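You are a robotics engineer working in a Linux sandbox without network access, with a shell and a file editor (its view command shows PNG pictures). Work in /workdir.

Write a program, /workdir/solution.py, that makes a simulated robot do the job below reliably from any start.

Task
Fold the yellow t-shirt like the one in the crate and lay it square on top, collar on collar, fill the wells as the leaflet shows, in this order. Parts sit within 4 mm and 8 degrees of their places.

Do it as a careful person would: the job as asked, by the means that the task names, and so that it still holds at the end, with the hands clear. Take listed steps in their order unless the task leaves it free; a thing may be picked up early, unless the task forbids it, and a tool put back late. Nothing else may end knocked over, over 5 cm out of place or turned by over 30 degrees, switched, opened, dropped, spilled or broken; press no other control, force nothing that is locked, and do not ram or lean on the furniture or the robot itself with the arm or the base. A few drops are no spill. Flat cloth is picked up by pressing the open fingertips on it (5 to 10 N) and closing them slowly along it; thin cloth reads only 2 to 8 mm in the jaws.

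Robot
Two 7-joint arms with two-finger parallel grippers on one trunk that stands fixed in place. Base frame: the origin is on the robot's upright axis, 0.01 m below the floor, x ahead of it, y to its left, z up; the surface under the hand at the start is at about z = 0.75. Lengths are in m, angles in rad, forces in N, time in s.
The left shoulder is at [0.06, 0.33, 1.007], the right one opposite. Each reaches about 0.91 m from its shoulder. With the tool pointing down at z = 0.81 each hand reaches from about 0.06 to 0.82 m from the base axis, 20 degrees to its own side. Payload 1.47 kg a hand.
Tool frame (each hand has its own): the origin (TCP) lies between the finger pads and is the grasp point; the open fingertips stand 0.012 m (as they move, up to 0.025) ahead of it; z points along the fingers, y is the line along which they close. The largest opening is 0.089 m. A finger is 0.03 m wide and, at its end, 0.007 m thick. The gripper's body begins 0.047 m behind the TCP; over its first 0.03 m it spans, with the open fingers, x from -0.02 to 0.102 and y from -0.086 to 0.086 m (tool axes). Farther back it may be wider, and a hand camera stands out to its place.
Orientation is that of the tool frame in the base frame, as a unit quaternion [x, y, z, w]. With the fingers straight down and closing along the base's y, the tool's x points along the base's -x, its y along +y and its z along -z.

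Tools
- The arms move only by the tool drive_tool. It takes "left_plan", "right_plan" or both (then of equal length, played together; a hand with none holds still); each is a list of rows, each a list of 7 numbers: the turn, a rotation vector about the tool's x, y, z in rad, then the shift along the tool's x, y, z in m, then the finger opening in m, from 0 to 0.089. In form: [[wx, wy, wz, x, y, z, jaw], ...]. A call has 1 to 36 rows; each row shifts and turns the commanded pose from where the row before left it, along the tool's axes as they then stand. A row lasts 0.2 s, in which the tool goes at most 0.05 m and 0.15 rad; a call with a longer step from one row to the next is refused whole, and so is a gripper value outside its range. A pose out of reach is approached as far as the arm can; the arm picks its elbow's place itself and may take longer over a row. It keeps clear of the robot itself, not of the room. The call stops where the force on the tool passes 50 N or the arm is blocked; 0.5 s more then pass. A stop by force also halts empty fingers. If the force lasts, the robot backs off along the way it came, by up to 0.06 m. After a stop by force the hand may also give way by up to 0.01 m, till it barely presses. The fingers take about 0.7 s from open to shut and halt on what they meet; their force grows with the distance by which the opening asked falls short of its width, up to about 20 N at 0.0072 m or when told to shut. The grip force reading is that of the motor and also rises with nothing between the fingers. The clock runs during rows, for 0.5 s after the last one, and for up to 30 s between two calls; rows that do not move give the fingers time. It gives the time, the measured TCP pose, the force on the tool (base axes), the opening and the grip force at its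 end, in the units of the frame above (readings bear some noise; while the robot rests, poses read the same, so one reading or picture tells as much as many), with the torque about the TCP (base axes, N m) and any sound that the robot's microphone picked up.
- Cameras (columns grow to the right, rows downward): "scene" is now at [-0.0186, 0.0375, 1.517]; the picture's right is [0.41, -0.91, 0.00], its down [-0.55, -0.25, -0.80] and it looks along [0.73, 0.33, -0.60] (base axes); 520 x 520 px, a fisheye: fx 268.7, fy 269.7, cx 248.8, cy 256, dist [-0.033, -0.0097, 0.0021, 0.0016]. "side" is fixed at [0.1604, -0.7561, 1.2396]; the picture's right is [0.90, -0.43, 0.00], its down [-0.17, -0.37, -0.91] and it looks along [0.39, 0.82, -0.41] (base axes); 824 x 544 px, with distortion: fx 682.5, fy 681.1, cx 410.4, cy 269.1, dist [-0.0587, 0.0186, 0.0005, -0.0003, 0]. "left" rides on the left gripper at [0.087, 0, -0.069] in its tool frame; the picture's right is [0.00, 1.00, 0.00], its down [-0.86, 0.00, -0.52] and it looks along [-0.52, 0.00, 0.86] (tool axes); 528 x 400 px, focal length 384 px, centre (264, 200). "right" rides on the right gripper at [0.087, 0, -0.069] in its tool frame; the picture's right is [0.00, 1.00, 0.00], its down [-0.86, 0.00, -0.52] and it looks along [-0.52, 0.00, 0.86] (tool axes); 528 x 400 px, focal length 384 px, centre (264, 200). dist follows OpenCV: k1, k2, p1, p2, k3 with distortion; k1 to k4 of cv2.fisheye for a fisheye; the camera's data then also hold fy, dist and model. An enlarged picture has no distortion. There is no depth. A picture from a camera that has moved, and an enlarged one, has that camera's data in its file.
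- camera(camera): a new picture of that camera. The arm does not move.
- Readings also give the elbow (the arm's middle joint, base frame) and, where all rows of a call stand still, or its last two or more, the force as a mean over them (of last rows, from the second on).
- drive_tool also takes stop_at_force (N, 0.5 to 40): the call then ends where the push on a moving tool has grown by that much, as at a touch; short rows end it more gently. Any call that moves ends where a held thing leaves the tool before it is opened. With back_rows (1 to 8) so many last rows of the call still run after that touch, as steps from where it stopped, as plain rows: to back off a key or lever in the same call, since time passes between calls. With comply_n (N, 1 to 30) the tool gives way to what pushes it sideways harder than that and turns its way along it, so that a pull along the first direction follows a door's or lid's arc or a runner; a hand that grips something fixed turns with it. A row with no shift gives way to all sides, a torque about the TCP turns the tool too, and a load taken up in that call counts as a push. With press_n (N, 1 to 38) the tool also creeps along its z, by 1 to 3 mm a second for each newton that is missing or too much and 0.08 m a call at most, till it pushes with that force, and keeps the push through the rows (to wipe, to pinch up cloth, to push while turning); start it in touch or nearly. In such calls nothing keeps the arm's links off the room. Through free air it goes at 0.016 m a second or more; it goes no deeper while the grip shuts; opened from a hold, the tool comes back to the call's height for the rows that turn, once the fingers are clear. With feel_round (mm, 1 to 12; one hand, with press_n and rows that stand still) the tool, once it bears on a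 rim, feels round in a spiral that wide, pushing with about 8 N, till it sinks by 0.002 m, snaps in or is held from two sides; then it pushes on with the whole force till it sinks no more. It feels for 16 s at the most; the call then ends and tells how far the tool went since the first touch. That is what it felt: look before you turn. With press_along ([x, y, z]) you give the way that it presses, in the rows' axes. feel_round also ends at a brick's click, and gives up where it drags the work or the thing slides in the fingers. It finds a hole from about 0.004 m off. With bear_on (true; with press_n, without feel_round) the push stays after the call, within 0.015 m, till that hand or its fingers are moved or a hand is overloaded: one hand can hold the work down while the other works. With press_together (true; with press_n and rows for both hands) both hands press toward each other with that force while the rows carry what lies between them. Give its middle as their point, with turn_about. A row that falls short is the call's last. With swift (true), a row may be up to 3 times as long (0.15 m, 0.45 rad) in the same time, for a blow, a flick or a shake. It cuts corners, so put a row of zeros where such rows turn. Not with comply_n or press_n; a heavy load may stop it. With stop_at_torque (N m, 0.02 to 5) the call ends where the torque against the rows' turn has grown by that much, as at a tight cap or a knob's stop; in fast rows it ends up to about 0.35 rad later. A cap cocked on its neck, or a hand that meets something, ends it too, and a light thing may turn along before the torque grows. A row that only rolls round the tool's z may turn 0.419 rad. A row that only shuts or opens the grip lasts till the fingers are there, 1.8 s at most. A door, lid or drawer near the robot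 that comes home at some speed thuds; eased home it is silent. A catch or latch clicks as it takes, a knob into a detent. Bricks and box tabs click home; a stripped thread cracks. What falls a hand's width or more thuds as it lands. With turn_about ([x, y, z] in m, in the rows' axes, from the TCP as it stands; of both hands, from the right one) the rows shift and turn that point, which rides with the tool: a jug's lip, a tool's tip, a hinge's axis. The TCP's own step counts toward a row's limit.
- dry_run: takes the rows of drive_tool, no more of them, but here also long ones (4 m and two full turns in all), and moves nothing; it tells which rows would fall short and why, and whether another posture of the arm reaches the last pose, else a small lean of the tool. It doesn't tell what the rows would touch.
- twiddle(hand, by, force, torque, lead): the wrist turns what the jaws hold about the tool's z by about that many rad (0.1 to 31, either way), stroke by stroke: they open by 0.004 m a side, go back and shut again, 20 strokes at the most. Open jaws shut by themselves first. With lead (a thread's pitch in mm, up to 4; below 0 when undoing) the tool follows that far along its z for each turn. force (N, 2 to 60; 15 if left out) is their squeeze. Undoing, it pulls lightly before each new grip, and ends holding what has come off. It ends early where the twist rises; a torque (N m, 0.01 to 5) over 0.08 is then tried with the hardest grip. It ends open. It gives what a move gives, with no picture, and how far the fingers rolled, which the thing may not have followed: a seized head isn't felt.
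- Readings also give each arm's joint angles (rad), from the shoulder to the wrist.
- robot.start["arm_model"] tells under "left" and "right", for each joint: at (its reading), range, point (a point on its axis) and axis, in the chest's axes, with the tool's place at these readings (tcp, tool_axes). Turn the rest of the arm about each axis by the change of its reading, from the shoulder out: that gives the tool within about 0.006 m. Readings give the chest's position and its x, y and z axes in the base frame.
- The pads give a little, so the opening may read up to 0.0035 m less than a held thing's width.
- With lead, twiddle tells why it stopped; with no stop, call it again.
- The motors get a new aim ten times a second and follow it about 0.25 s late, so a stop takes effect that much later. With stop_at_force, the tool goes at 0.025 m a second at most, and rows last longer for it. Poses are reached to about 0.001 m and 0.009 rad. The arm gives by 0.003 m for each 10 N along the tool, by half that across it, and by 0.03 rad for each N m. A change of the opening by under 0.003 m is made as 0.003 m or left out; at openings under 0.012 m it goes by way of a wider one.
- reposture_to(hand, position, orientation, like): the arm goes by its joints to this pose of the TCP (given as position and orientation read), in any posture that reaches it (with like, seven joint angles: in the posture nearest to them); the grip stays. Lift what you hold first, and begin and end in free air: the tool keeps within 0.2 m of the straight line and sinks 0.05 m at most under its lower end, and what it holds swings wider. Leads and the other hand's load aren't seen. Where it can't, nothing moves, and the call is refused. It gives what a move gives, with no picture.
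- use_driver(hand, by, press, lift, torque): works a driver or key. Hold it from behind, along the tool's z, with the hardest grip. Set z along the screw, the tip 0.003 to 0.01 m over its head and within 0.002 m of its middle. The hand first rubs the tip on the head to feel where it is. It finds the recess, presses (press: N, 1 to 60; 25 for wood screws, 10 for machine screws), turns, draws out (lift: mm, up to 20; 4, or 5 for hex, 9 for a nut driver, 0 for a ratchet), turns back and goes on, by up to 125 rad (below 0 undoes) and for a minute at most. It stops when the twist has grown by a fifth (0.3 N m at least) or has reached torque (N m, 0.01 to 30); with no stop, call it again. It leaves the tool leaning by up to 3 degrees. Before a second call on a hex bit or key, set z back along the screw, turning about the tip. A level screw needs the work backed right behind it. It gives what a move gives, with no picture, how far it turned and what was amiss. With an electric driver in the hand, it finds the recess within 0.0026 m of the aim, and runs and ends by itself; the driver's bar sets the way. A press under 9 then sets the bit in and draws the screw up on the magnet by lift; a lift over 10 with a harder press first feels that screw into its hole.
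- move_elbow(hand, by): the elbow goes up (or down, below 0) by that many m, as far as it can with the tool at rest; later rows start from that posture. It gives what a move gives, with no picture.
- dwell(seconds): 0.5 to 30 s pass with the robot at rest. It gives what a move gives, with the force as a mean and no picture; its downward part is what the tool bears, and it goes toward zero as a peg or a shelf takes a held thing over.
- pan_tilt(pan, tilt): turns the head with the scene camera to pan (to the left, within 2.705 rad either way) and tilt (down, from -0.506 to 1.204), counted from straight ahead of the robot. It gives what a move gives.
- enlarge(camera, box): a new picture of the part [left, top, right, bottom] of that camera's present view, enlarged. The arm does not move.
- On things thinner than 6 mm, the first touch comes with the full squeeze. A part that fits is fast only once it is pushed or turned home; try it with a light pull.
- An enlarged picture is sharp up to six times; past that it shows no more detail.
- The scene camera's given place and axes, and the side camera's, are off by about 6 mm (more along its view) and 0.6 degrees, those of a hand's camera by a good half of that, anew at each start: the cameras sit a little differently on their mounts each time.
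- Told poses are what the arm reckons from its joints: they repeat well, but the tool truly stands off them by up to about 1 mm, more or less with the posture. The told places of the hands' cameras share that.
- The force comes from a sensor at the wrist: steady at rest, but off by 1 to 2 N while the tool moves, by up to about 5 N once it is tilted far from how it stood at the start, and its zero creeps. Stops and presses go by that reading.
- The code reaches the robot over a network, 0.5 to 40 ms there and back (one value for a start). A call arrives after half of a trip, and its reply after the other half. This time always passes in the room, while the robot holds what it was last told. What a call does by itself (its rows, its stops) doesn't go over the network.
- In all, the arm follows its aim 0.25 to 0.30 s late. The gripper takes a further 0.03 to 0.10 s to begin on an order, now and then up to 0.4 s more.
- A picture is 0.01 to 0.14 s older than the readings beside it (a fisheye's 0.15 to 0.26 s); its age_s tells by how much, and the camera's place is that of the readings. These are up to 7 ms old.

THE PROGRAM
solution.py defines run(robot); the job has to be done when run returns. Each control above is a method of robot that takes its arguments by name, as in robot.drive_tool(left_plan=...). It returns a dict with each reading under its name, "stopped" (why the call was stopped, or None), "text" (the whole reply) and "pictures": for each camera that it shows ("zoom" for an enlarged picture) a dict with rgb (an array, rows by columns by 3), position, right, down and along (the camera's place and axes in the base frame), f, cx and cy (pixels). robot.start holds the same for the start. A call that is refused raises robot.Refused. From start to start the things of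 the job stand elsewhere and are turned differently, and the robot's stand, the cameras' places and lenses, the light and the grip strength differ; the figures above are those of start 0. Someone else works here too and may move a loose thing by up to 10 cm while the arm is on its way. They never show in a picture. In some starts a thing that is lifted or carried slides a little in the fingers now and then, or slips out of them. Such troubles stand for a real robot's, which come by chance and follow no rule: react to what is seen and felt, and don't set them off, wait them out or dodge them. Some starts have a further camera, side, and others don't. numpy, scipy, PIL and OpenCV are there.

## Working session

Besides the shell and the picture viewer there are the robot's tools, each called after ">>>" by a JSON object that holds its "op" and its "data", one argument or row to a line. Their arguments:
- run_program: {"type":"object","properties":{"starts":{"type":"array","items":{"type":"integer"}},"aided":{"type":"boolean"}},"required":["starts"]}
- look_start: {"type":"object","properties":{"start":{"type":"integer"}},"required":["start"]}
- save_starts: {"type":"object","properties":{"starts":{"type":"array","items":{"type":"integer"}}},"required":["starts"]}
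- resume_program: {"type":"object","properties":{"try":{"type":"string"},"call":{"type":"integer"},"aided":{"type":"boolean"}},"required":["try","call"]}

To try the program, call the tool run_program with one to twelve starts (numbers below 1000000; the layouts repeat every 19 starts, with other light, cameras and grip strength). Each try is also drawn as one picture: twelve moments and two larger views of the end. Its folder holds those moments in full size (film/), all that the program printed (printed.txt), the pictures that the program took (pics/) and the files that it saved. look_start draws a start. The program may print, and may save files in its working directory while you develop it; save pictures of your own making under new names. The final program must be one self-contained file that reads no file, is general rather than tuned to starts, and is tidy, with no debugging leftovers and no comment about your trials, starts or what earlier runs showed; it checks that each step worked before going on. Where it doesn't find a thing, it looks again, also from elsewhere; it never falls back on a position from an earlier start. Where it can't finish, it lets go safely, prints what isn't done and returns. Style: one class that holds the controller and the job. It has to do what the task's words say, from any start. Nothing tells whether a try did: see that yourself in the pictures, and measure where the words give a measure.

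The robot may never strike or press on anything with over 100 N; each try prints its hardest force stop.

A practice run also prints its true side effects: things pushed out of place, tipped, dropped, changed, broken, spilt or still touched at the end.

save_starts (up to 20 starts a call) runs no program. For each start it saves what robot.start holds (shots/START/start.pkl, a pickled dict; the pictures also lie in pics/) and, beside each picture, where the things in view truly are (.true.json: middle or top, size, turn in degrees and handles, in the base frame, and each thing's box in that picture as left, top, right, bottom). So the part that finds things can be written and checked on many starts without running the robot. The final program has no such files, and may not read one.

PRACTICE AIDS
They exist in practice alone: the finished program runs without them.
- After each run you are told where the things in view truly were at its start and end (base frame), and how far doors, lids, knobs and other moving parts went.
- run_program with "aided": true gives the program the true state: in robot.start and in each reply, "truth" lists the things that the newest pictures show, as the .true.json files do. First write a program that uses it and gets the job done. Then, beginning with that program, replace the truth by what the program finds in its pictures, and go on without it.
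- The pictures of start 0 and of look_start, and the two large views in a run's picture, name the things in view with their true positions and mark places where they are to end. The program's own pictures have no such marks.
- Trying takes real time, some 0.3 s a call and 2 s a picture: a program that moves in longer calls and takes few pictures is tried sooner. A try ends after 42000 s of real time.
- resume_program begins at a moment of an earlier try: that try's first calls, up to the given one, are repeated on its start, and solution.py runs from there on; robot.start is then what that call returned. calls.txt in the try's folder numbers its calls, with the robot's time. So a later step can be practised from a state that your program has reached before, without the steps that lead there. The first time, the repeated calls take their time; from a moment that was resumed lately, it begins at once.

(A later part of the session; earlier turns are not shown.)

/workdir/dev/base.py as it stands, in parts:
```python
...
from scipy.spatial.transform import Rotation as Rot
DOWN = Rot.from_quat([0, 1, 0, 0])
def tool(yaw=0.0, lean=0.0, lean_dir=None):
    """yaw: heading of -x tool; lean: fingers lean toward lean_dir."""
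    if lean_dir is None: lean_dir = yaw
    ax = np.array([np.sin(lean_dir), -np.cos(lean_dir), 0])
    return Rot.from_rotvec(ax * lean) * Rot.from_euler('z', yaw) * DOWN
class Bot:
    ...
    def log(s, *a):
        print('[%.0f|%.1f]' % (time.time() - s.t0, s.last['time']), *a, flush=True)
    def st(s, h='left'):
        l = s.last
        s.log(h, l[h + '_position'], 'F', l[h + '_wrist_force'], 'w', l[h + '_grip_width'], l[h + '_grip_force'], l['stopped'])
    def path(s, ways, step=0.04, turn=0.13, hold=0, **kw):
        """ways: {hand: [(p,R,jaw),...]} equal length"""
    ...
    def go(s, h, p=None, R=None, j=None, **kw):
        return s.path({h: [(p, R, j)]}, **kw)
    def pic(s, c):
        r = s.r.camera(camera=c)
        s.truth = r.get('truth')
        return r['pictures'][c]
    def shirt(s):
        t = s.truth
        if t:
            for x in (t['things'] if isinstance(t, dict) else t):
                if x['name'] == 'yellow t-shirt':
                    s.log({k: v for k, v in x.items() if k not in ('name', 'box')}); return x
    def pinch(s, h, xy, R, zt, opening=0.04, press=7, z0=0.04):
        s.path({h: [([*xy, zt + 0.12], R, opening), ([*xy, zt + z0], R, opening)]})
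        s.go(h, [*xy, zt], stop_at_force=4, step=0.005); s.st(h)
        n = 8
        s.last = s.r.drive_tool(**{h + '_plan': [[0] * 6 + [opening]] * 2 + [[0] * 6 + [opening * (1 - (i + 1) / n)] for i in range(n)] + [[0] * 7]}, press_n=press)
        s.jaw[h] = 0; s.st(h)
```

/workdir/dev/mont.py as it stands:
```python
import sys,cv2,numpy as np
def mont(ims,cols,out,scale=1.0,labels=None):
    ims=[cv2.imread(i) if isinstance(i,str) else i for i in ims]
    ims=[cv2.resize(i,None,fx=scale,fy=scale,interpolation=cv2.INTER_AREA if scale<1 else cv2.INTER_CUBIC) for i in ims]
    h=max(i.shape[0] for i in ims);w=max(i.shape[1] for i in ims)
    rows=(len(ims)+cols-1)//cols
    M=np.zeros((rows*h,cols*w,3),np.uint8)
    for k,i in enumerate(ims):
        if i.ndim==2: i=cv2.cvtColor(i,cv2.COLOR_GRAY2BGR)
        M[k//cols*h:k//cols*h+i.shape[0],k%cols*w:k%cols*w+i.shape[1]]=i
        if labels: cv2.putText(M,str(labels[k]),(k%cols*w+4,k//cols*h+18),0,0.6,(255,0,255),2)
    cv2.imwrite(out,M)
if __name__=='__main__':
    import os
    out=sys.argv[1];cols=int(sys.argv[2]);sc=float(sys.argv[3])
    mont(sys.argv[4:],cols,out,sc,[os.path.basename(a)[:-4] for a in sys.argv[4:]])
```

```bash
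cd /workdir; ls -R runs/003_start2; head -c 5000 runs/003_start2/printed.txt; cut -c1-200 runs/003_start2/calls.txt; python3 dev/mont.py tmp/a.png 3 1.0 $(ls runs/003_start2/pics/*.png | head -6)
```

```text
runs/003_start2:
calls.txt
film
film.png
pics
printed.txt
solution.py

runs/003_start2/film:
00_0s.png
01_5s.png
02_5s.png
03_11s.png
04_16s.png
05_16s.png
06_23s.png
07_23s.png
08_23s.png
09_29s.png
10_29s.png
11_29s.png

runs/003_start2/pics:
000_left.json
000_left.png
000_right.json
000_right.png
000_scene.json
000_scene.png
000_side.json
000_side.png
002_left.json
002_left.png
003_right.json
003_right.png
004_zoom.json
004_zoom.png
005_zoom.json
005_zoom.png
008_right.json
008_right.png
015_side.json
015_side.png
017_side.json
017_side.png
019_side.json
019_side.png
022_scene.json
022_scene.png
026_right.json
026_right.png
[{'name': 'yellow t-shirt', 'centre': [0.602, 0.454, 0.763], 'corners': [[0.715, 0.495, 0.74], [0.58, 0.602, 0.745], [0.48, 0.414, 0.742], [0.616, 0.321, 0.767]], 'top_z': 0.817, 'own_corners': [[0.548, 0.428, 0.743], [0.572, 0.476, 0.739], [0.614, 0.421, 0.738], [0.592, 0.599, 0.744]], 'lies_open': 0.2, 'neck': [0.64, 0.494, 0.739]}, {'name': 'coffee tin', 'centre': [0.542, -0.254, 0.785], 'size': [0.052, 0.052, 0.095], 'yaw': 74.0, 'tilt': 0, 'foot_top_z': [0.737, 0.832]}, {'name': 'honey jar', 'centre': [0.542, 0.045, 0.77], 'size': [0.044, 0.044, 0.065], 'yaw': -117.0, 'tilt': 0, 'foot_top_z': [0.737, 0.802]}, {'name': 'nut tin', 'centre': [0.546, -0.369, 0.765], 'size': [0.056, 0.056, 0.056], 'yaw': -167.0, 'tilt': 0, 'foot_top_z': [0.737, 0.793]}, {'name': 'soap carton', 'centre': [0.532, -0.102, 0.772], 'size': [0.05, 0.028, 0.07], 'yaw': -70.0, 'tilt': 0, 'foot_top_z': [0.737, 0.807]}, {'name': 'gift crate', 'centre': [0.757, -0.174, 0.755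], 'size': [0.37, 0.31, 0.036], 'yaw': -89.0, 'tilt': 0, 'foot_top_z': [0.737, 0.773]}, {'name': 'folded yellow t-shirt', 'centre': [0.753, -0.124, 0.755], 'size': [0.215, 0.244, 0.021], 'yaw': -89.0, 'tilt': 0, 'foot_top_z': [0.745, 0.766]}]
/workdir/runs/003_start2
[2|3.6] left [0.5514, 0.377, 1.1362] F [-0.3, 0.4, -0.2] w 0.0889 0.1 None
[2|3.6] right [0.6236, -0.18, 1.0641] F [0.2, 0.5, -0.4] w 0.0889 0.0 None
time: 3.6
left_position: [0.5514, 0.377, 1.1362]
left_orientation: [-0.001, 0.98, 0.0, -0.198]
left_wrist_force: [-0.3, 0.4, -0.2]
left_ft_torque: [-0.03, -0.02, 0.03]
left_grip_width: 0.0889
left_grip_force: 0.1
left_joint angles: [2.822, -0.918, -1.609, 0.37, -1.178, 2.552, -2.946]
left_elbow: [0.299, 0.354, 1.1832]
left hand out of reach, approached as far as the arm can: row 9 (row 9: the arm is stretched; short by 0.032 m and 0.035 rad)
right_position: [0.6236, -0.18, 1.0641]
right_orientation: [0.002, 0.99, 0.001, 0.14]
right_wrist_force: [0.2, 0.5, -0.4]
right_ft_torque: [-0.06, 0.03, 0.0]
right_grip_width: 0.0889
right_grip_force: 0.0
right_joint angles: [2.299, -0.48, -1.728, 1.644, -0.651, 1.208, -2.47]
right_elbow: [0.194, -0.402, 1.263]
left joints allow a turn about the tool's z of: [0.175, -6.109]
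right joints allow a turn about the tool's z of: [5.76, -0.698]
chest position: [0.0001, -0.0002, 1.0068]
chest axes: [[1.0, 0.0, 0.0], [0.0, 1.0, 0.0], [0.0, 0.0, 1.0]]
head pan, tilt: [0.019, 1.021]
dict_keys(['stopped', 'text', 'time', 'left_position', 'left_orientation', 'left_wrist_force', 'left_ft_torque', 'left_grip_width', 'left_grip_force', 'left_joint angles', 'left_elbow', 'left hand out of reach, approached as far as the arm can', 'right_position', 'right_orientation', 'right_wrist_force', 'right_ft_torque', 'right_grip_width', 'right_grip_force', 'right_joint angles', 'right_elbow', "left joints allow a turn about the tool's z of", "right joints allow a turn about the tool's z of", 'chest position', 'chest axes', 'head pan, tilt', 'truth', 'pictures']) dict_keys([])
[2|3.6] pic
[2|3.6] {'centre': [0.602, 0.454, 0.763], 'corners': [[0.715, 0.495, 0.74], [0.58, 0.602, 0.745], [0.48, 0.414, 0.742], [0.616, 0.321, 0.767]], 'top_z': 0.817, 'own_corners': [[0.548, 0.428, 0.743], [0.572, 0.476, 0.739], [0.614, 0.421, 0.738], [0.592, 0.599, 0.744]], 'lies_open': 0.2, 'neck': [0.64, 0.494, 0.739]}
[3|3.6] pic
[3|3.6] enl
[3|3.6] enl
[19|12.3] STOP stopped in row 4 (left hand): the force on the tool changed by as much as was asked; the commanded pose now lies on the row's line, as far along as the tool got
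[19|12.3] left [0.594, 0.5736, 0.7719] F [-0.4, 0.3, 2.3] w 0.0406 0.1 stopped in row 4 (left hand): the force on the tool changed by as much as was asked; the commanded pose now lies on the row's line, as far along as the tool got
[49|16.5] left [0.5943, 0.5729, 0.7704] F [0.1, -1.6, 5.6] w 0.0 22.9 None
[60|18.4] left [0.6, 0.4501, 0.9967] F [-0.1, 0.4, -0.3] w 0.0 22.7 None
[61|18.4] {'centre': [0.601, 0.465, 0.761], 'corners': [[0.719, 0.501, 0.74], [0.572, 0.611, 0.739], [0.478, 0.424, 0.742], [0.605, 0.332, 0.78]], 'top_z': 0.817, 'own_corners': [[0.547, 0.438, 0.743], [0.571, 0.478, 0.739], [0.613, 0.424, 0.738], [0.588, 0.612, 0.745]], 'lies_open': 0.21, 'neck': [0.644, 0.503, 0.739]}
[62|21.4] left [0.5984, 0.3507, 1.3987] F [0.1, 0.6, -0.1] w 0.0 22.6 None
[63|21.4] {'centre': [0.601, 0.465, 0.761], 'corners': [[0.719, 0.501, 0.74], [0.572, 0.611, 0.739], [0.478, 0.424, 0.742], [0.605, 0.332, 0.78]], 'top_z': 0.817, 'own_corners': [[0.547, 0.438, 0.743], [0.571, 0.478, 0.739], [0.613, 0.424, 0.738], [0.588, 0.612, 0.745]], 'lies_open': 0.21, 'neck': [0.644, 0.503, 0.739]}
[65|22.7] done
[66|25.2] left [0.5989, 0.3497, 1.399] F [0.0, 0.0, -0.2] w 0.0 22.7 None
[68|29.1] right [0.4375, -0.307, 1.1497] F [0.0, -1.1, 0.0] w 0.0889 0.0 None
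[69|29.1] {'centre': [0.601, 0.465, 0.761], 'corners': [[0.719, 0.501, 0.74], [0.572, 0.611, 0.739], [0.478, 0.424, 0.742], [0.605, 0.332, 0.78]], 'top_z': 0.817, 'own_corners': [[0.547, 0.438, 0.743],1 3.6 s drive_tool
2 3.6 s camera
3 3.6 s camera
4 3.6 s enlarge
5 3.6 s enlarge
6 5.2 s drive_tool
7 5.2 s camera
8 8.1 s drive_tool
9 11.1 s drive_tool
10 12.3 s drive_tool
11 16.5 s drive_tool
12 16.5 s camera
13 18.4 s drive_tool
14 18.4 s camera
15 21.4 s drive_tool
16 21.4 s camera
17 22.7 s pan_tilt
18 22.7 s camera
19 25.2 s dwell
20 29.1 s drive_tool
21 29.1 s camera
```

View /workdir/tmp/a.png

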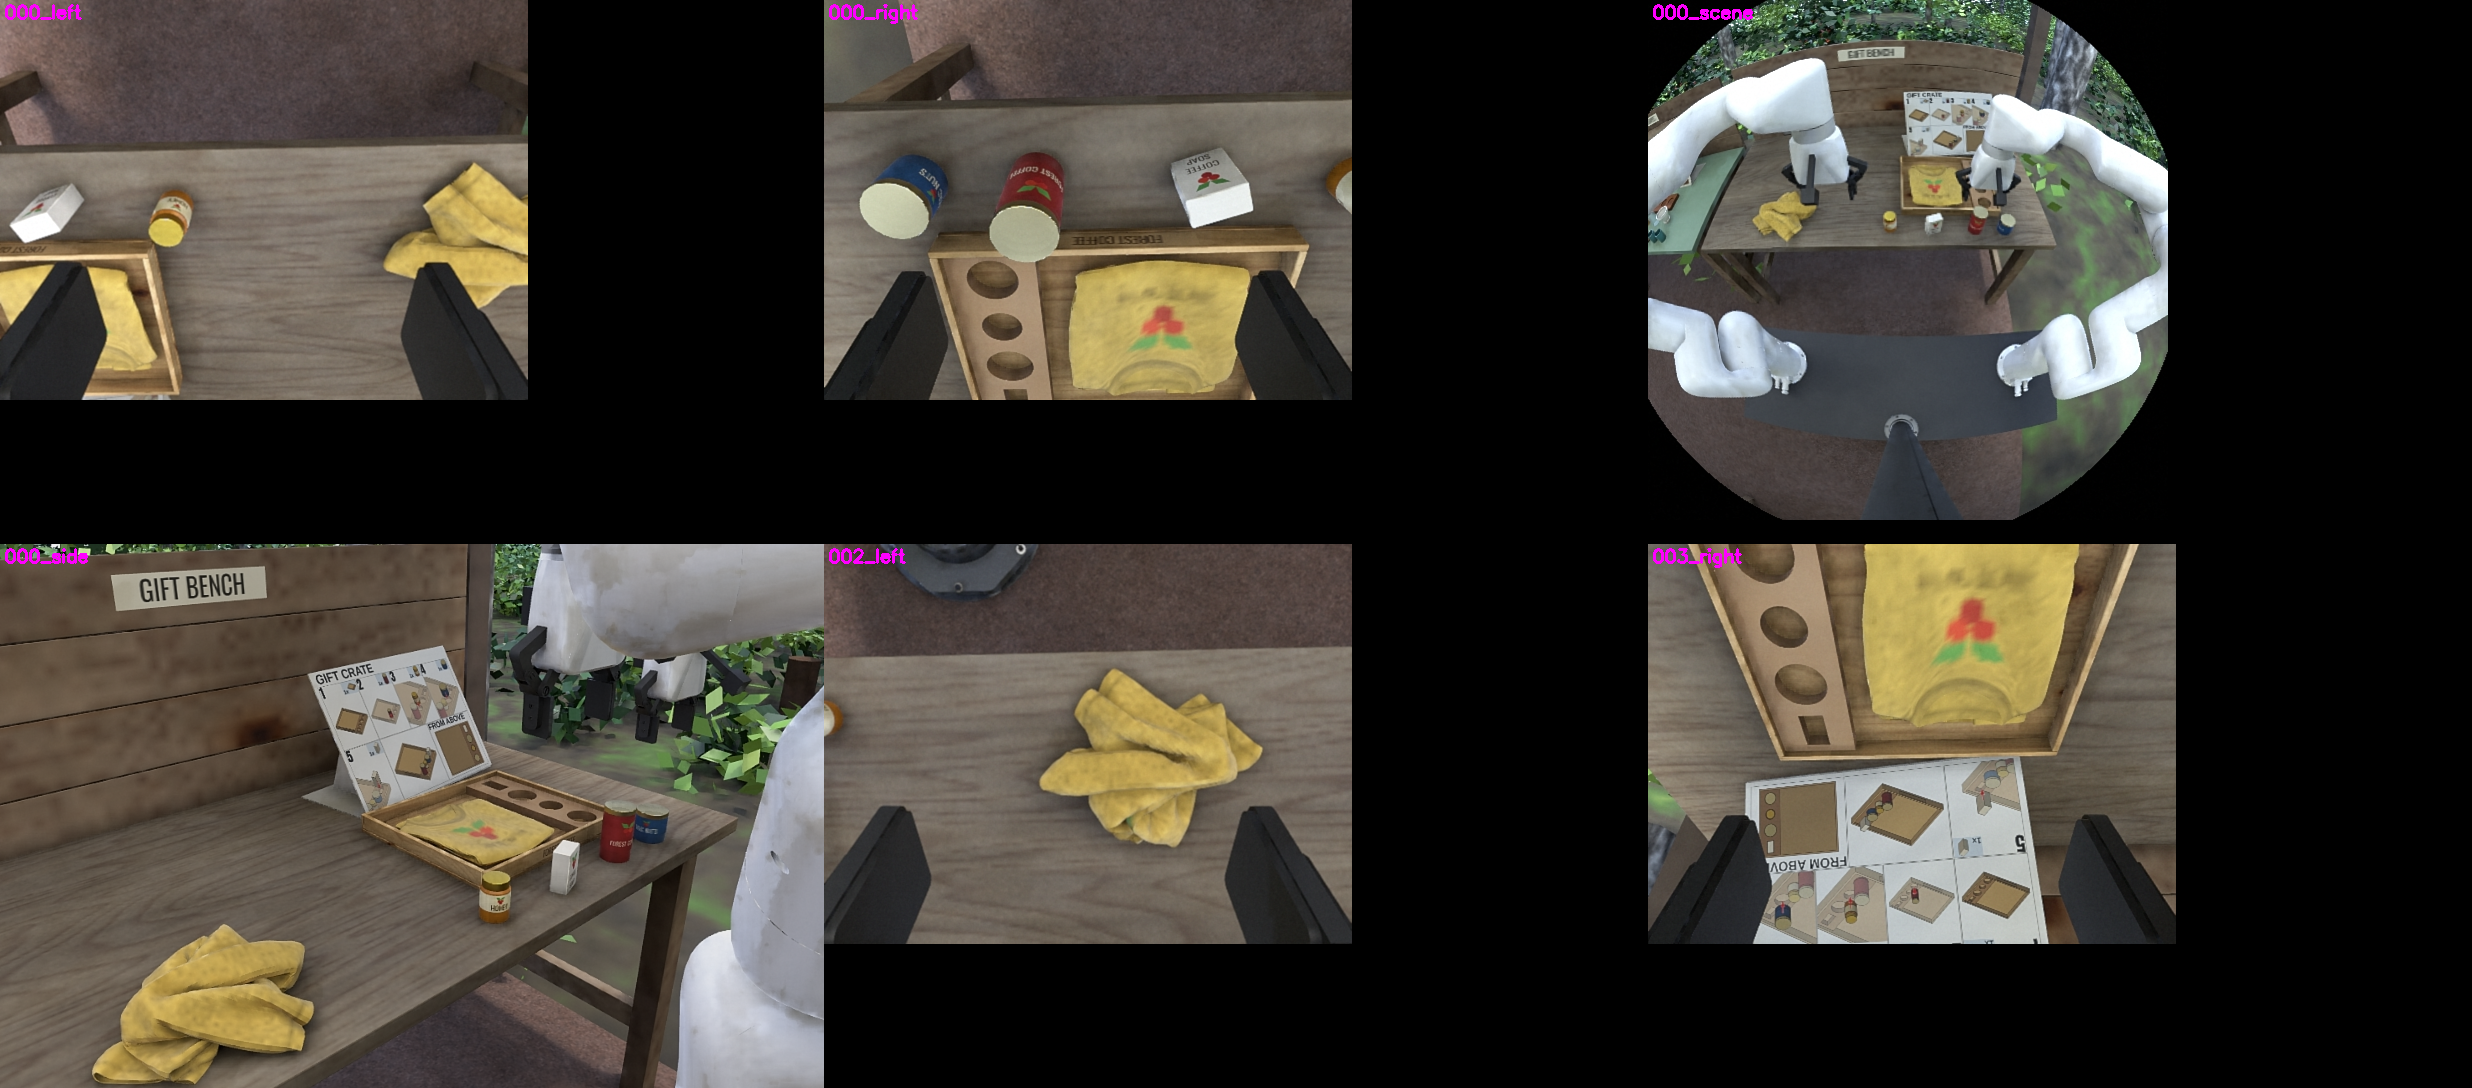

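```bash
cd /workdir; which gcc g++ cc clang rustc tcc; pip list 2>/dev/null; lscpu | head -20; cat runs/003_start2/pics/004_zoom.json; python3 -c "
import cv2,sys
sys.path.insert(0,'dev')
from mont import mont
p='runs/003_start2/pics/'
mont([cv2.imread(p+'005_zoom.png'),cv2.imread(p+'015_side.png'),cv2.imread(p+'004_zoom.png'),cv2.imread(p+'008_right.png')],2,'tmp/a.png')"
```

```text
{"position": [0.5204, -0.1789, 1.1066], "right": [0.0049, 1.0, 0.0031], "down": [0.6782, -0.0056, 0.7349], "along": [0.7349, -0.0014, -0.6782], "f": 548.1, "cx": 262.6, "cy": 285.4, "age_s": 0.031}which: no gcc in (/usr/local/sbin:/usr/local/bin:/usr/sbin:/usr/bin:/sbin:/bin)
which: no g++ in (/usr/local/sbin:/usr/local/bin:/usr/sbin:/usr/bin:/sbin:/bin)
which: no cc in (/usr/local/sbin:/usr/local/bin:/usr/sbin:/usr/bin:/sbin:/bin)
which: no clang in (/usr/local/sbin:/usr/local/bin:/usr/sbin:/usr/bin:/sbin:/bin)
which: no rustc in (/usr/local/sbin:/usr/local/bin:/usr/sbin:/usr/bin:/sbin:/bin)
which: no tcc in (/usr/local/sbin:/usr/local/bin:/usr/sbin:/usr/bin:/sbin:/bin)
bash: lscpu: command not found
```

View /workdir/tmp/a.png

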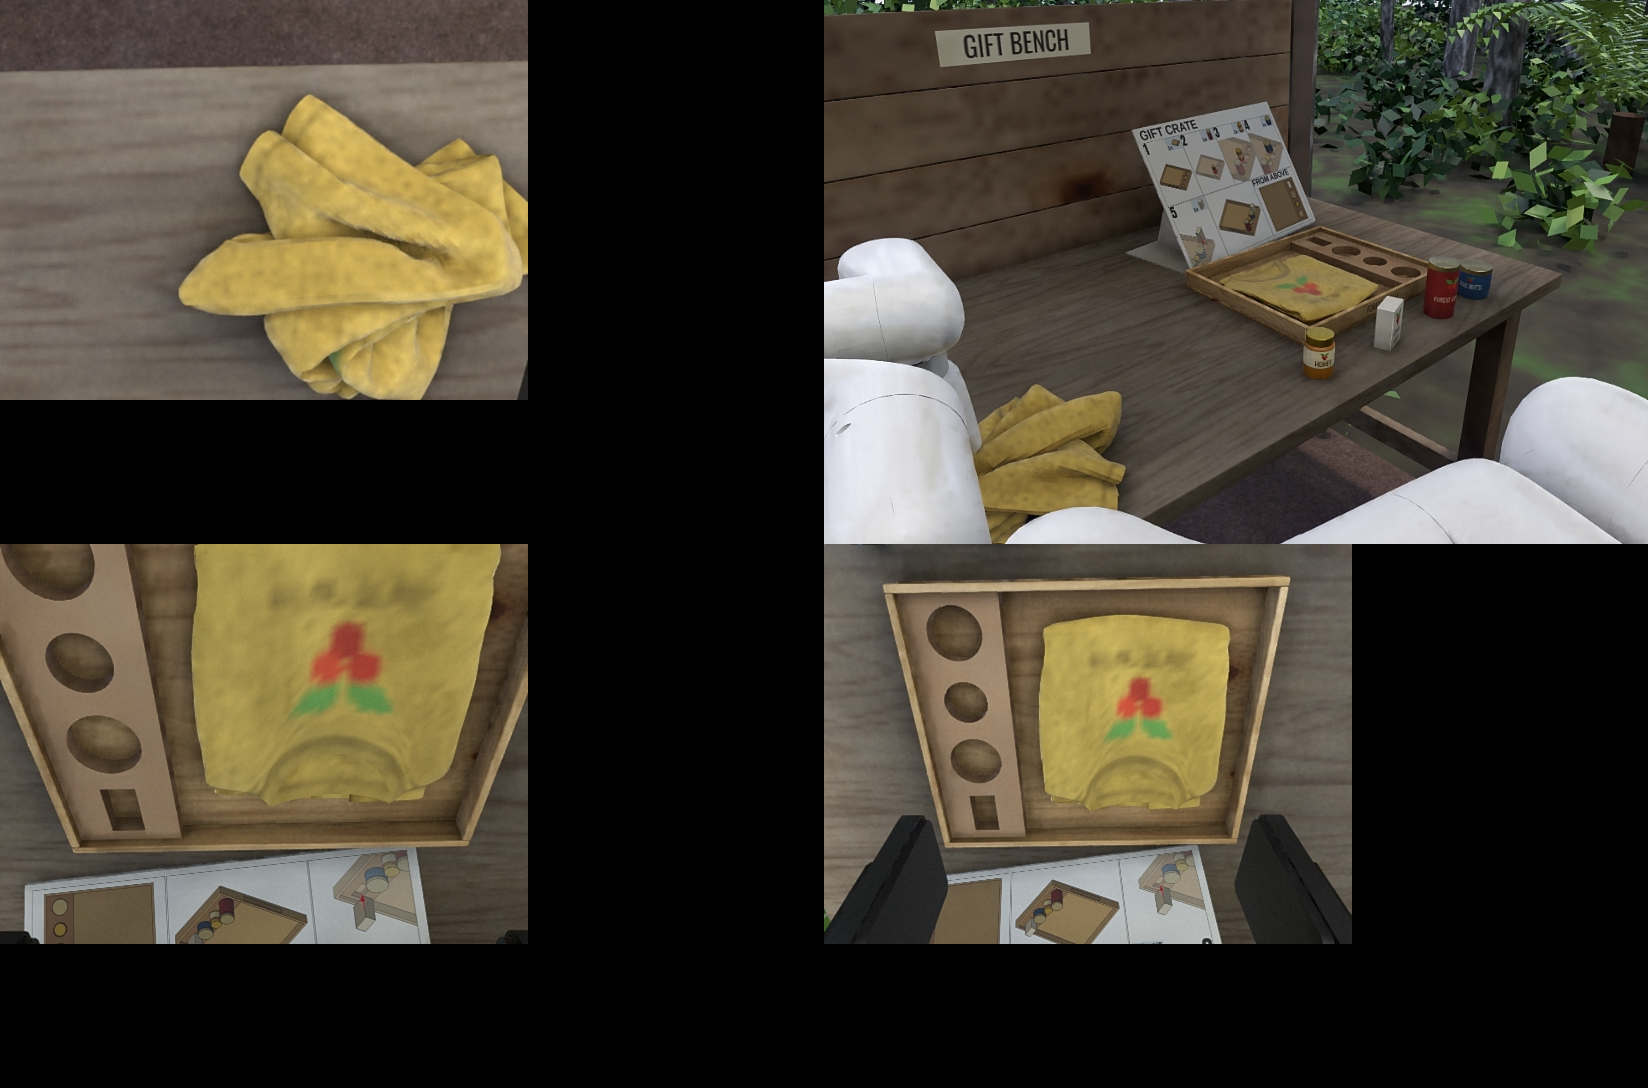

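```bash
cd /workdir; python3 - <<'E'
s=open('dev/base.py').read()
s=s.replace("DOWN = Rot.from_quat([0, 1, 0, 0])","DOWN = Rot.from_quat([1, 0, 0, 0])\nSH={'left':np.array([0.06,0.33,1.007]),'right':np.array([0.06,-0.33,1.007])}")
s=s.replace("heading of -x tool","heading of +x tool")
s+='''
    def az(s, h, p):
        return float(np.arctan2(p[1] - SH[h][1], p[0] - SH[h][0]))
    def home(s, h, p, R):
        s.last = s.r.reposture_to(hand=h, position=list(map(float, p)), orientation=list(map(float, R.as_quat())), like=[s.az(h, p), 0.0, 0, 1.5, 0, 1.0, 0])
        s.log(h, s.last[h + '_joint angles'])
    def wrist_d(s, h, p, R):
        z = R.apply([0, 0, 1]); v = np.array(p) - 0.247 * z - SH[h]
        a = v @ z
        return float(np.hypot(a, np.linalg.norm(v - a * z) - 0.076))
    def reach(s, h, p, yaw, lean=0.0):
        while lean < 1.6 and s.wrist_d(h, p, tool(yaw, lean, s.az(h, p))) > 0.62: lean += 0.03
        return tool(yaw, lean, s.az(h, p))
    def top(s, h, xy, z=1.3, yaw=0.0):
        R = tool(yaw, 0.543)
        s.go(h, np.array([*xy, z]) - R.apply([0.087, 0, -0.069]), R, 0.089)
        return s.pic(h)
'''
open('dev/base.py','w').write(s)
E
cat > dev/e2.py <<'E'
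def run(robot):
    b = Bot(robot); b.truth = robot.start['truth']; t = b.shirt()
    print(time.time())
    k = {0.602: 0, 0.677: 1, 0.618: 2}[t['centre'][0]]
    zt = t['centre'][2] - 0.026
    m = np.array(t['centre'][:2]); c = np.array(t['own_corners'][3][:2])
    a = np.arctan2(*(c - m)[::-1]) - np.arctan2(145, -10)
    Q = np.array([[np.cos(a), -np.sin(a)], [np.sin(a), np.cos(a)]])
    b.home('right', [0.4, -0.35, 1.1], tool(0, 0.3))
    b.home('left', [0.5, 0.35, 1.15], tool(0, 0.54))
    b.top('left', m, 1.2); b.log(b.last['left_joint angles'])
    b.go('right', [0.45, -0.15, 1.05], tool(1.2, 1.9)); b.log(b.last['right_joint angles'])
    b.last = robot.pan_tilt(pan=0.5, tilt=0.7)
    g, yaw = [([0.0, -0.10], np.pi / 2), ([-0.02, 0.122], 0.8), ([-0.085, -0.035], 0.9)][k]
    g = m + Q @ g
    b.pinch('left', g, b.reach('left', [*g, zt + 0.1], yaw + a), zt, opening=0.07, press=8)
    b.pic('left')
    b.go('left', [*g, zt + 0.15]); b.st(); b.pic('left'); b.shirt()
    b.go('left', [0.6, 0.35, 1.42], tool(0, 1.0)); b.st(); b.log(b.last['left_joint angles']); b.pic('side'); b.shirt()
    b.last = robot.dwell(seconds=2); b.st()
    b.pic('scene'); b.pic('right'); b.pic('left'); b.shirt()
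    b.last = robot.dwell(seconds=4); b.st()
    b.path({'left': [([0.62, 0.65, 1.35], tool(0.4, 1.0)), ([0.62, 0.45, 0.95], tool(0, 0.3)), ([0.62, 0.15, zt + 0.04], tool(0, 0))]}); b.st()
    b.go('left', j=0.05)
    b.go('left', [0.62, 0.15, zt + 0.15])
    b.top('left', [0.62, 0.42], 1.35); b.shirt(); b.pic('side'); b.log(b.last['left_joint angles'])
E
cat dev/base.py dev/e2.py > solution.py
```

```text
(no output)
```

>>> {"op": "run_program", "data": {
  "starts": [2,8,12],
  "aided": true
}}

```text
start 2: the program ran to its end; ended at 51 s after 25 calls; force stops 0; side effects: none; picture: runs/004_start2/film.png
truly, at the start (base frame, m): yellow t-shirt middle [0.602, 0.454, 0.763], its own corners (two of the hem, then the upper outer ends) [[0.548, 0.428, 0.743], [0.572, 0.476, 0.739], [0.614, 0.421, 0.738], [0.592, 0.599, 0.744]], the middle of its top edge [0.64, 0.494, 0.739], 20% lying open; coffee tin middle [0.542, -0.254, 0.785], turned 74.0 degrees; honey jar middle [0.542, 0.045, 0.77], turned -117.0 degrees; nut tin middle [0.546, -0.369, 0.765], turned -167.0 degrees; soap carton middle [0.532, -0.102, 0.772], turned -70.0 degrees; gift crate middle [0.757, -0.174, 0.755], turned -89.0 degrees; folded yellow t-shirt middle [0.753, -0.124, 0.755], turned -89.0 degrees
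truly, at the end (base frame, m): yellow t-shirt middle [0.644, 0.293, 0.755], its own corners (two of the hem, then the upper outer ends) [[0.582, 0.363, 0.739], [0.624, 0.225, 0.761], [0.592, 0.261, 0.754], [0.658, 0.534, 0.741]], the middle of its top edge [0.677, 0.368, 0.739], 33% lying open; coffee tin middle [0.542, -0.254, 0.785], turned 74.0 degrees; honey jar middle [0.542, 0.045, 0.77], turned -117.0 degrees; nut tin middle [0.546, -0.369, 0.765], turned -167.0 degrees; soap carton middle [0.532, -0.102, 0.772], turned -70.0 degrees; folded yellow t-shirt middle [0.753, -0.124, 0.755], turned -89.0 degrees; gift crate middle [0.757, -0.174, 0.755], turned -89.0 degrees
1.295, -0.456]
[3|6.5] left [-0.602, -0.578, 0.401, 2.201, 0.389, 0.967, -0.339]
[5|7.9] [-0.649, -0.257, 0.326, 2.121, 0.347, 0.77, -0.503]
[6|11.4] [0.07, -0.042, -0.236, 2.698, 1.899, 1.759, -2.655]
[19|18.3] STOP stopped in row 7 (left hand): the force on the tool changed by as much as was asked; the commanded pose now lies on the row's line, as far along as the tool got
[19|18.3] left [0.6019, 0.3541, 0.7555] F [-0.6, -0.2, 0.9] w 0.0698 0.2 stopped in row 7 (left hand): the force on the tool changed by as much as was asked; the commanded pose now lies on the row's line, as far along as the tool got
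[79|26.6] left [0.6022, 0.354, 0.7615] F [-2.6, 0.1, 7.8] w 0.0047 21.1 None
[93|28.0] left [0.6012, 0.3544, 0.8835] F [-0.2, 0.5, -0.6] w 0.0047 21.4 None
[93|28.0] {'centre': [0.595, 0.436, 0.792], 'corners': [[0.716, 0.454, 0.74], [0.584, 0.599, 0.745], [0.478, 0.397, 0.745], [0.601, 0.32, 0.89]], 'top_z': 0.92, 'own_corners': [[0.553, 0.398, 0.748], [0.6, 0.37, 0.766], [0.593, 0.358, 0.738], [0.596, 0.596, 0.744]], 'lies_open': 0.2, 'neck': [0.645, 0.477, 0.739]}
[128|31.4] left [0.5979, 0.3503, 1.4206] F [-0.2, 0.3, -0.9] w 0.0047 21.0 None
[128|31.4] [-0.398, -0.222, 0.272, 1.452, 0.185, 0.902, -0.134]
[129|31.4] {'centre': [0.638, 0.363, 1.293], 'corners': [[0.728, 0.322, 1.181], [0.645, 0.444, 1.188], [0.576, 0.419, 1.187], [0.61, 0.27, 1.289]], 'top_z': 1.456, 'own_corners': [[0.615, 0.325, 1.133], [0.634, 0.36, 1.339], [0.641, 0.372, 1.296], [0.676, 0.402, 1.062]], 'lies_open': 0.12, 'neck': [0.655, 0.364, 1.212]}
[157|34.0] left [0.5979, 0.3498, 1.4206] F [-0.6, 0.2, -0.6] w 0.0047 20.9 None
[159|34.0] {'centre': [0.637, 0.364, 1.293], 'corners': [[0.718, 0.308, 1.177], [0.644, 0.442, 1.188], [0.579, 0.429, 1.191], [0.611, 0.269, 1.29]], 'top_z': 1.457, 'own_corners': [[0.614, 0.323, 1.134], [0.633, 0.359, 1.339], [0.64, 0.371, 1.296], [0.673, 0.413, 1.063]], 'lies_open': 0.12, 'neck': [0.653, 0.365, 1.213]}
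[207|38.5] left [0.5979, 0.3498, 1.4206] F [-0.6, 0.2, -0.7] w 0.0047 20.5 None
[271|45.0] left [0.6189, 0.1507, 0.7765] F [0.1, 0.2, 0.0] w 0.0043 21.0 None
[297|50.6] {'centre': [0.644, 0.293, 0.755], 'corners': [[0.774, 0.401, 0.745], [0.646, 0.537, 0.743], [0.586, 0.128, 0.759], [0.649, 0.118, 0.748]], 'top_z': 0.811, 'own_corners': [[0.582, 0.363, 0.739], [0.624, 0.225, 0.761], [0.592, 0.261, 0.754], [0.658, 0.534, 0.741]], 'lies_open': 0.33, 'neck': [0.677, 0.368, 0.739]}
[298|50.6] [-0.241, -0.148, 0.024, 1.606, 0.126, 1.155, -0.243]

start 8: the program ran to its end; ended at 50 s after 25 calls; force stops 0; side effects: none; picture: runs/004_start8/film.png
truly, at the start (base frame, m): yellow t-shirt middle [0.677, 0.432, 0.76], its own corners (two of the hem, then the upper outer ends) [[0.619, 0.421, 0.739], [0.654, 0.462, 0.735], [0.68, 0.398, 0.734], [0.706, 0.576, 0.74]], the middle of its top edge [0.724, 0.462, 0.735], 20% lying open; coffee tin middle [0.507, -0.034, 0.781], turned 165.0 degrees; honey jar middle [0.474, -0.312, 0.766], turned 176.0 degrees; nut tin middle [0.489, -0.451, 0.761], turned 61.0 degrees; soap carton middle [0.504, -0.11, 0.768], turned -134.0 degrees; folded yellow t-shirt middle [0.704, -0.153, 0.752], turned -92.0 degrees; gift crate middle [0.706, -0.203, 0.751], turned -91.0 degrees
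truly, at the end (base frame, m): yellow t-shirt middle [0.605, 0.315, 0.75], its own corners (two of the hem, then the upper outer ends) [[0.553, 0.338, 0.767], [0.559, 0.431, 0.758], [0.615, 0.48, 0.734], [0.554, 0.379, 0.767]], the middle of its top edge [0.653, 0.416, 0.752], 29% lying open; coffee tin middle [0.507, -0.034, 0.781], turned 165.0 degrees; honey jar middle [0.474, -0.312, 0.766], turned 176.0 degrees; nut tin middle [0.489, -0.451, 0.761], turned 61.0 degrees; soap carton middle [0.504, -0.11, 0.768], turned -134.0 degrees; folded yellow t-shirt middle [0.704, -0.153, 0.752], turned -92.0 degrees; gift crate middle [0.706, -0.203, 0.751], turned -91.0 degrees
0.438, 1.299, -0.457]
[3|6.6] left [-0.578, -0.574, 0.386, 2.203, 0.372, 0.962, -0.323]
[5|8.3] [-0.648, -0.017, 0.442, 1.895, 0.168, 0.738, -0.298]
[6|11.9] [0.059, -0.04, -0.229, 2.702, 1.906, 1.766, -2.665]
[24|17.3] STOP stopped in row 5 (left hand): the force on the tool changed by as much as was asked; the commanded pose now lies on the row's line, as far along as the tool got
[24|17.3] left [0.6905, 0.5558, 0.7637] F [-0.2, 0.3, 3.0] w 0.071 0.8 stopped in row 5 (left hand): the force on the tool changed by as much as was asked; the commanded pose now lies on the row's line, as far along as the tool got
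[129|26.8] left [0.6927, 0.5548, 0.7678] F [1.5, -1.1, 7.6] w 0.0031 17.7 None
[140|28.0] left [0.6876, 0.5543, 0.8767] F [0.3, -0.1, -0.3] w 0.0023 28.3 None
[141|28.0] {'centre': [0.675, 0.459, 0.771], 'corners': [[0.778, 0.404, 0.734], [0.685, 0.594, 0.74], [0.569, 0.508, 0.738], [0.625, 0.34, 0.782]], 'top_z': 0.864, 'own_corners': [[0.617, 0.451, 0.74], [0.662, 0.478, 0.735], [0.68, 0.404, 0.734], [0.685, 0.594, 0.74]], 'lies_open': 0.2, 'neck': [0.723, 0.474, 0.735]}
[165|31.7] left [0.6011, 0.3478, 1.4216] F [0.7, 2.0, -2.9] w 0.0023 28.0 None
[165|31.7] [-0.503, -0.213, 0.361, 1.431, 0.209, 0.913, -0.148]
[166|31.7] {'centre': [0.621, 0.343, 1.218], 'corners': [[0.721, 0.33, 1.15], [0.591, 0.411, 1.105], [0.542, 0.313, 1.197], [0.669, 0.268, 1.049]], 'top_z': 1.405, 'own_corners': [[0.579, 0.369, 1.191], [0.593, 0.405, 1.097], [0.64, 0.269, 1.027], [0.551, 0.388, 1.173]], 'lies_open': 0.12, 'neck': [0.665, 0.343, 1.121]}
[183|34.3] left [0.601, 0.348, 1.421] F [0.9, 2.0, -3.1] w 0.0023 27.6 None
[185|34.3] {'centre': [0.622, 0.346, 1.217], 'corners': [[0.723, 0.335, 1.15], [0.595, 0.417, 1.105], [0.543, 0.314, 1.196], [0.692, 0.282, 1.059]], 'top_z': 1.404, 'own_corners': [[0.579, 0.374, 1.191], [0.596, 0.411, 1.097], [0.643, 0.279, 1.024], [0.553, 0.388, 1.172]], 'lies_open': 0.11, 'neck': [0.668, 0.349, 1.12]}
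[214|38.8] left [0.601, 0.348, 1.421] F [0.8, 2.1, -3.1] w 0.0023 27.5 None
[262|45.2] left [0.6198, 0.1523, 0.7731] F [0.0, 0.4, 1.0] w 0.0023 27.3 None
[284|50.5] {'centre': [0.605, 0.315, 0.75], 'corners': [[0.722, 0.385, 0.743], [0.602, 0.479, 0.742], [0.458, 0.278, 0.742], [0.608, 0.15, 0.746]], 'top_z': 0.787, 'own_corners': [[0.553, 0.338, 0.767], [0.559, 0.431, 0.758], [0.615, 0.48, 0.734], [0.554, 0.379, 0.767]], 'lies_open': 0.29, 'neck': [0.653, 0.416, 0.752]}
[284|50.5] [-0.307, -0.155, 0.079, 1.613, 0.143, 1.154, -0.253]

start 12: the program ran to its end; ended at 46 s after 25 calls; force stops 0; side effects: none; picture: runs/004_start12/film.png
truly, at the start (base frame, m): yellow t-shirt middle [0.618, 0.437, 0.761], its own corners (two of the hem, then the upper outer ends) [[0.559, 0.428, 0.74], [0.597, 0.467, 0.737], [0.619, 0.402, 0.736], [0.654, 0.578, 0.742]], the middle of its top edge [0.667, 0.463, 0.737], 20% lying open; coffee tin middle [0.539, -0.23, 0.782], turned -155.0 degrees; honey jar middle [0.549, -0.112, 0.767], turned 104.0 degrees; nut tin middle [0.532, -0.397, 0.763], turned -76.0 degrees; soap carton middle [0.554, -0.036, 0.77], turned 80.0 degrees; gift crate middle [0.748, -0.157, 0.753], turned -90.0 degrees; folded yellow t-shirt middle [0.744, -0.108, 0.753], turned -90.0 degrees
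truly, at the end (base frame, m): yellow t-shirt middle [0.655, 0.318, 0.754], its own corners (two of the hem, then the upper outer ends) [[0.638, 0.165, 0.76], [0.601, 0.196, 0.751], [0.608, 0.447, 0.736], [0.628, 0.413, 0.743]], the middle of its top edge [0.664, 0.494, 0.737], 26% lying open; coffee tin middle [0.539, -0.23, 0.782], turned -155.0 degrees; honey jar middle [0.549, -0.112, 0.767], turned 104.0 degrees; nut tin middle [0.532, -0.397, 0.763], turned -76.0 degrees; soap carton middle [0.554, -0.036, 0.77], turned 80.0 degrees; folded yellow t-shirt middle [0.744, -0.108, 0.753], turned -90.0 degrees; gift crate middle [0.748, -0.157, 0.753], turned -90.0 degrees
31, 2.34, 0.44, 1.299, -0.457]
[3|6.3] left [-0.592, -0.578, 0.396, 2.201, 0.377, 0.969, -0.328]
[5|8.4] [-0.644, -0.22, 0.368, 2.089, 0.318, 0.752, -0.438]
[6|12.0] [0.059, -0.038, -0.229, 2.697, 1.894, 1.765, -2.665]
[22|17.2] STOP stopped in row 5 (left hand): the force on the tool changed by as much as was asked; the commanded pose now lies on the row's line, as far along as the tool got
[22|17.2] left [0.5283, 0.43, 0.761] F [0.0, -0.1, 2.9] w 0.0699 0.8 stopped in row 5 (left hand): the force on the tool changed by as much as was asked; the commanded pose now lies on the row's line, as far along as the tool got
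[65|21.4] left [0.5299, 0.4302, 0.7667] F [-0.1, -1.7, 8.9] w 0.0095 27.6 None
[88|23.3] left [0.5256, 0.4304, 0.8794] F [-0.2, 0.0, -0.2] w 0.0091 27.1 None
[89|23.3] {'centre': [0.608, 0.436, 0.781], 'corners': [[0.738, 0.439, 0.739], [0.633, 0.587, 0.74], [0.49, 0.414, 0.885], [0.573, 0.317, 0.744]], 'top_z': 0.89, 'own_corners': [[0.549, 0.444, 0.848], [0.524, 0.453, 0.792], [0.619, 0.402, 0.736], [0.643, 0.58, 0.739]], 'lies_open': 0.2, 'neck': [0.667, 0.463, 0.737]}
[126|26.7] left [0.6012, 0.3507, 1.4189] F [0.6, 0.2, -1.1] w 0.0087 26.4 None
[126|26.7] [-0.522, -0.213, 0.372, 1.431, 0.22, 0.92, -0.152]
[127|26.7] {'centre': [0.663, 0.342, 1.249], 'corners': [[0.743, 0.288, 1.083], [0.757, 0.386, 1.077], [0.576, 0.359, 1.391], [0.595, 0.295, 1.239]], 'top_z': 1.448, 'own_corners': [[0.641, 0.347, 1.416], [0.625, 0.37, 1.355], [0.644, 0.286, 1.059], [0.629, 0.333, 1.121]], 'lies_open': 0.1, 'neck': [0.691, 0.361, 1.069]}
[156|29.3] left [0.6006, 0.3506, 1.4199] F [0.1, 0.1, -0.8] w 0.0087 26.2 None
[160|29.3] {'centre': [0.655, 0.343, 1.25], 'corners': [[0.73, 0.3, 1.08], [0.733, 0.394, 1.076], [0.6, 0.387, 1.12], [0.589, 0.29, 1.242]], 'top_z': 1.449, 'own_corners': [[0.64, 0.347, 1.417], [0.623, 0.37, 1.357], [0.63, 0.295, 1.06], [0.613, 0.329, 1.125]], 'lies_open': 0.1, 'neck': [0.673, 0.365, 1.069]}
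[208|33.9] left [0.6006, 0.3506, 1.4199] F [0.0, 0.1, -0.8] w 0.0087 25.7 None
[277|40.3] left [0.6214, 0.1516, 0.7759] F [-0.2, 0.5, 1.6] w 0.0087 26.3 None
[296|45.7] {'centre': [0.655, 0.318, 0.754], 'corners': [[0.735, 0.508, 0.744], [0.626, 0.494, 0.743], [0.588, 0.101, 0.746], [0.656, 0.136, 0.756]], 'top_z': 0.814, 'own_corners': [[0.638, 0.165, 0.76], [0.601, 0.196, 0.751], [0.608, 0.447, 0.736], [0.628, 0.413, 0.743]], 'lies_open': 0.26, 'neck': [0.664, 0.494, 0.737]}
[297|45.7] [-0.377, -0.15, 0.14, 1.607, 0.155, 1.159, -0.264]
```

```bash
cd /workdir; for s in 2 8 12; do sed -n 2p runs/004_start$s/printed.txt; done; ls runs/004_start2/pics/*.png; python3 -c "
import cv2,sys,glob
sys.path.insert(0,'dev')
from mont import mont
L=[]
for s in (2,8,12):
    f=sorted(glob.glob(f'runs/004_start{s}/pics/*.png'))[4:]
    L+=[f[1],f[5],f[4],f[7]]
mont([cv2.imread(x)[:400] for x in L],4,'tmp/a.png',0.95)"
```

```text
1799012826.577939
1799012827.1576638
1799012827.7416866
runs/004_start2/pics/000_left.png
runs/004_start2/pics/000_right.png
runs/004_start2/pics/000_scene.png
runs/004_start2/pics/000_side.png
runs/004_start2/pics/005_left.png
runs/004_start2/pics/014_left.png
runs/004_start2/pics/016_left.png
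runs/004_start2/pics/018_side.png
runs/004_start2/pics/021_scene.png
runs/004_start2/pics/022_right.png
runs/004_start2/pics/023_left.png
runs/004_start2/pics/031_left.png
runs/004_start2/pics/032_side.png
```

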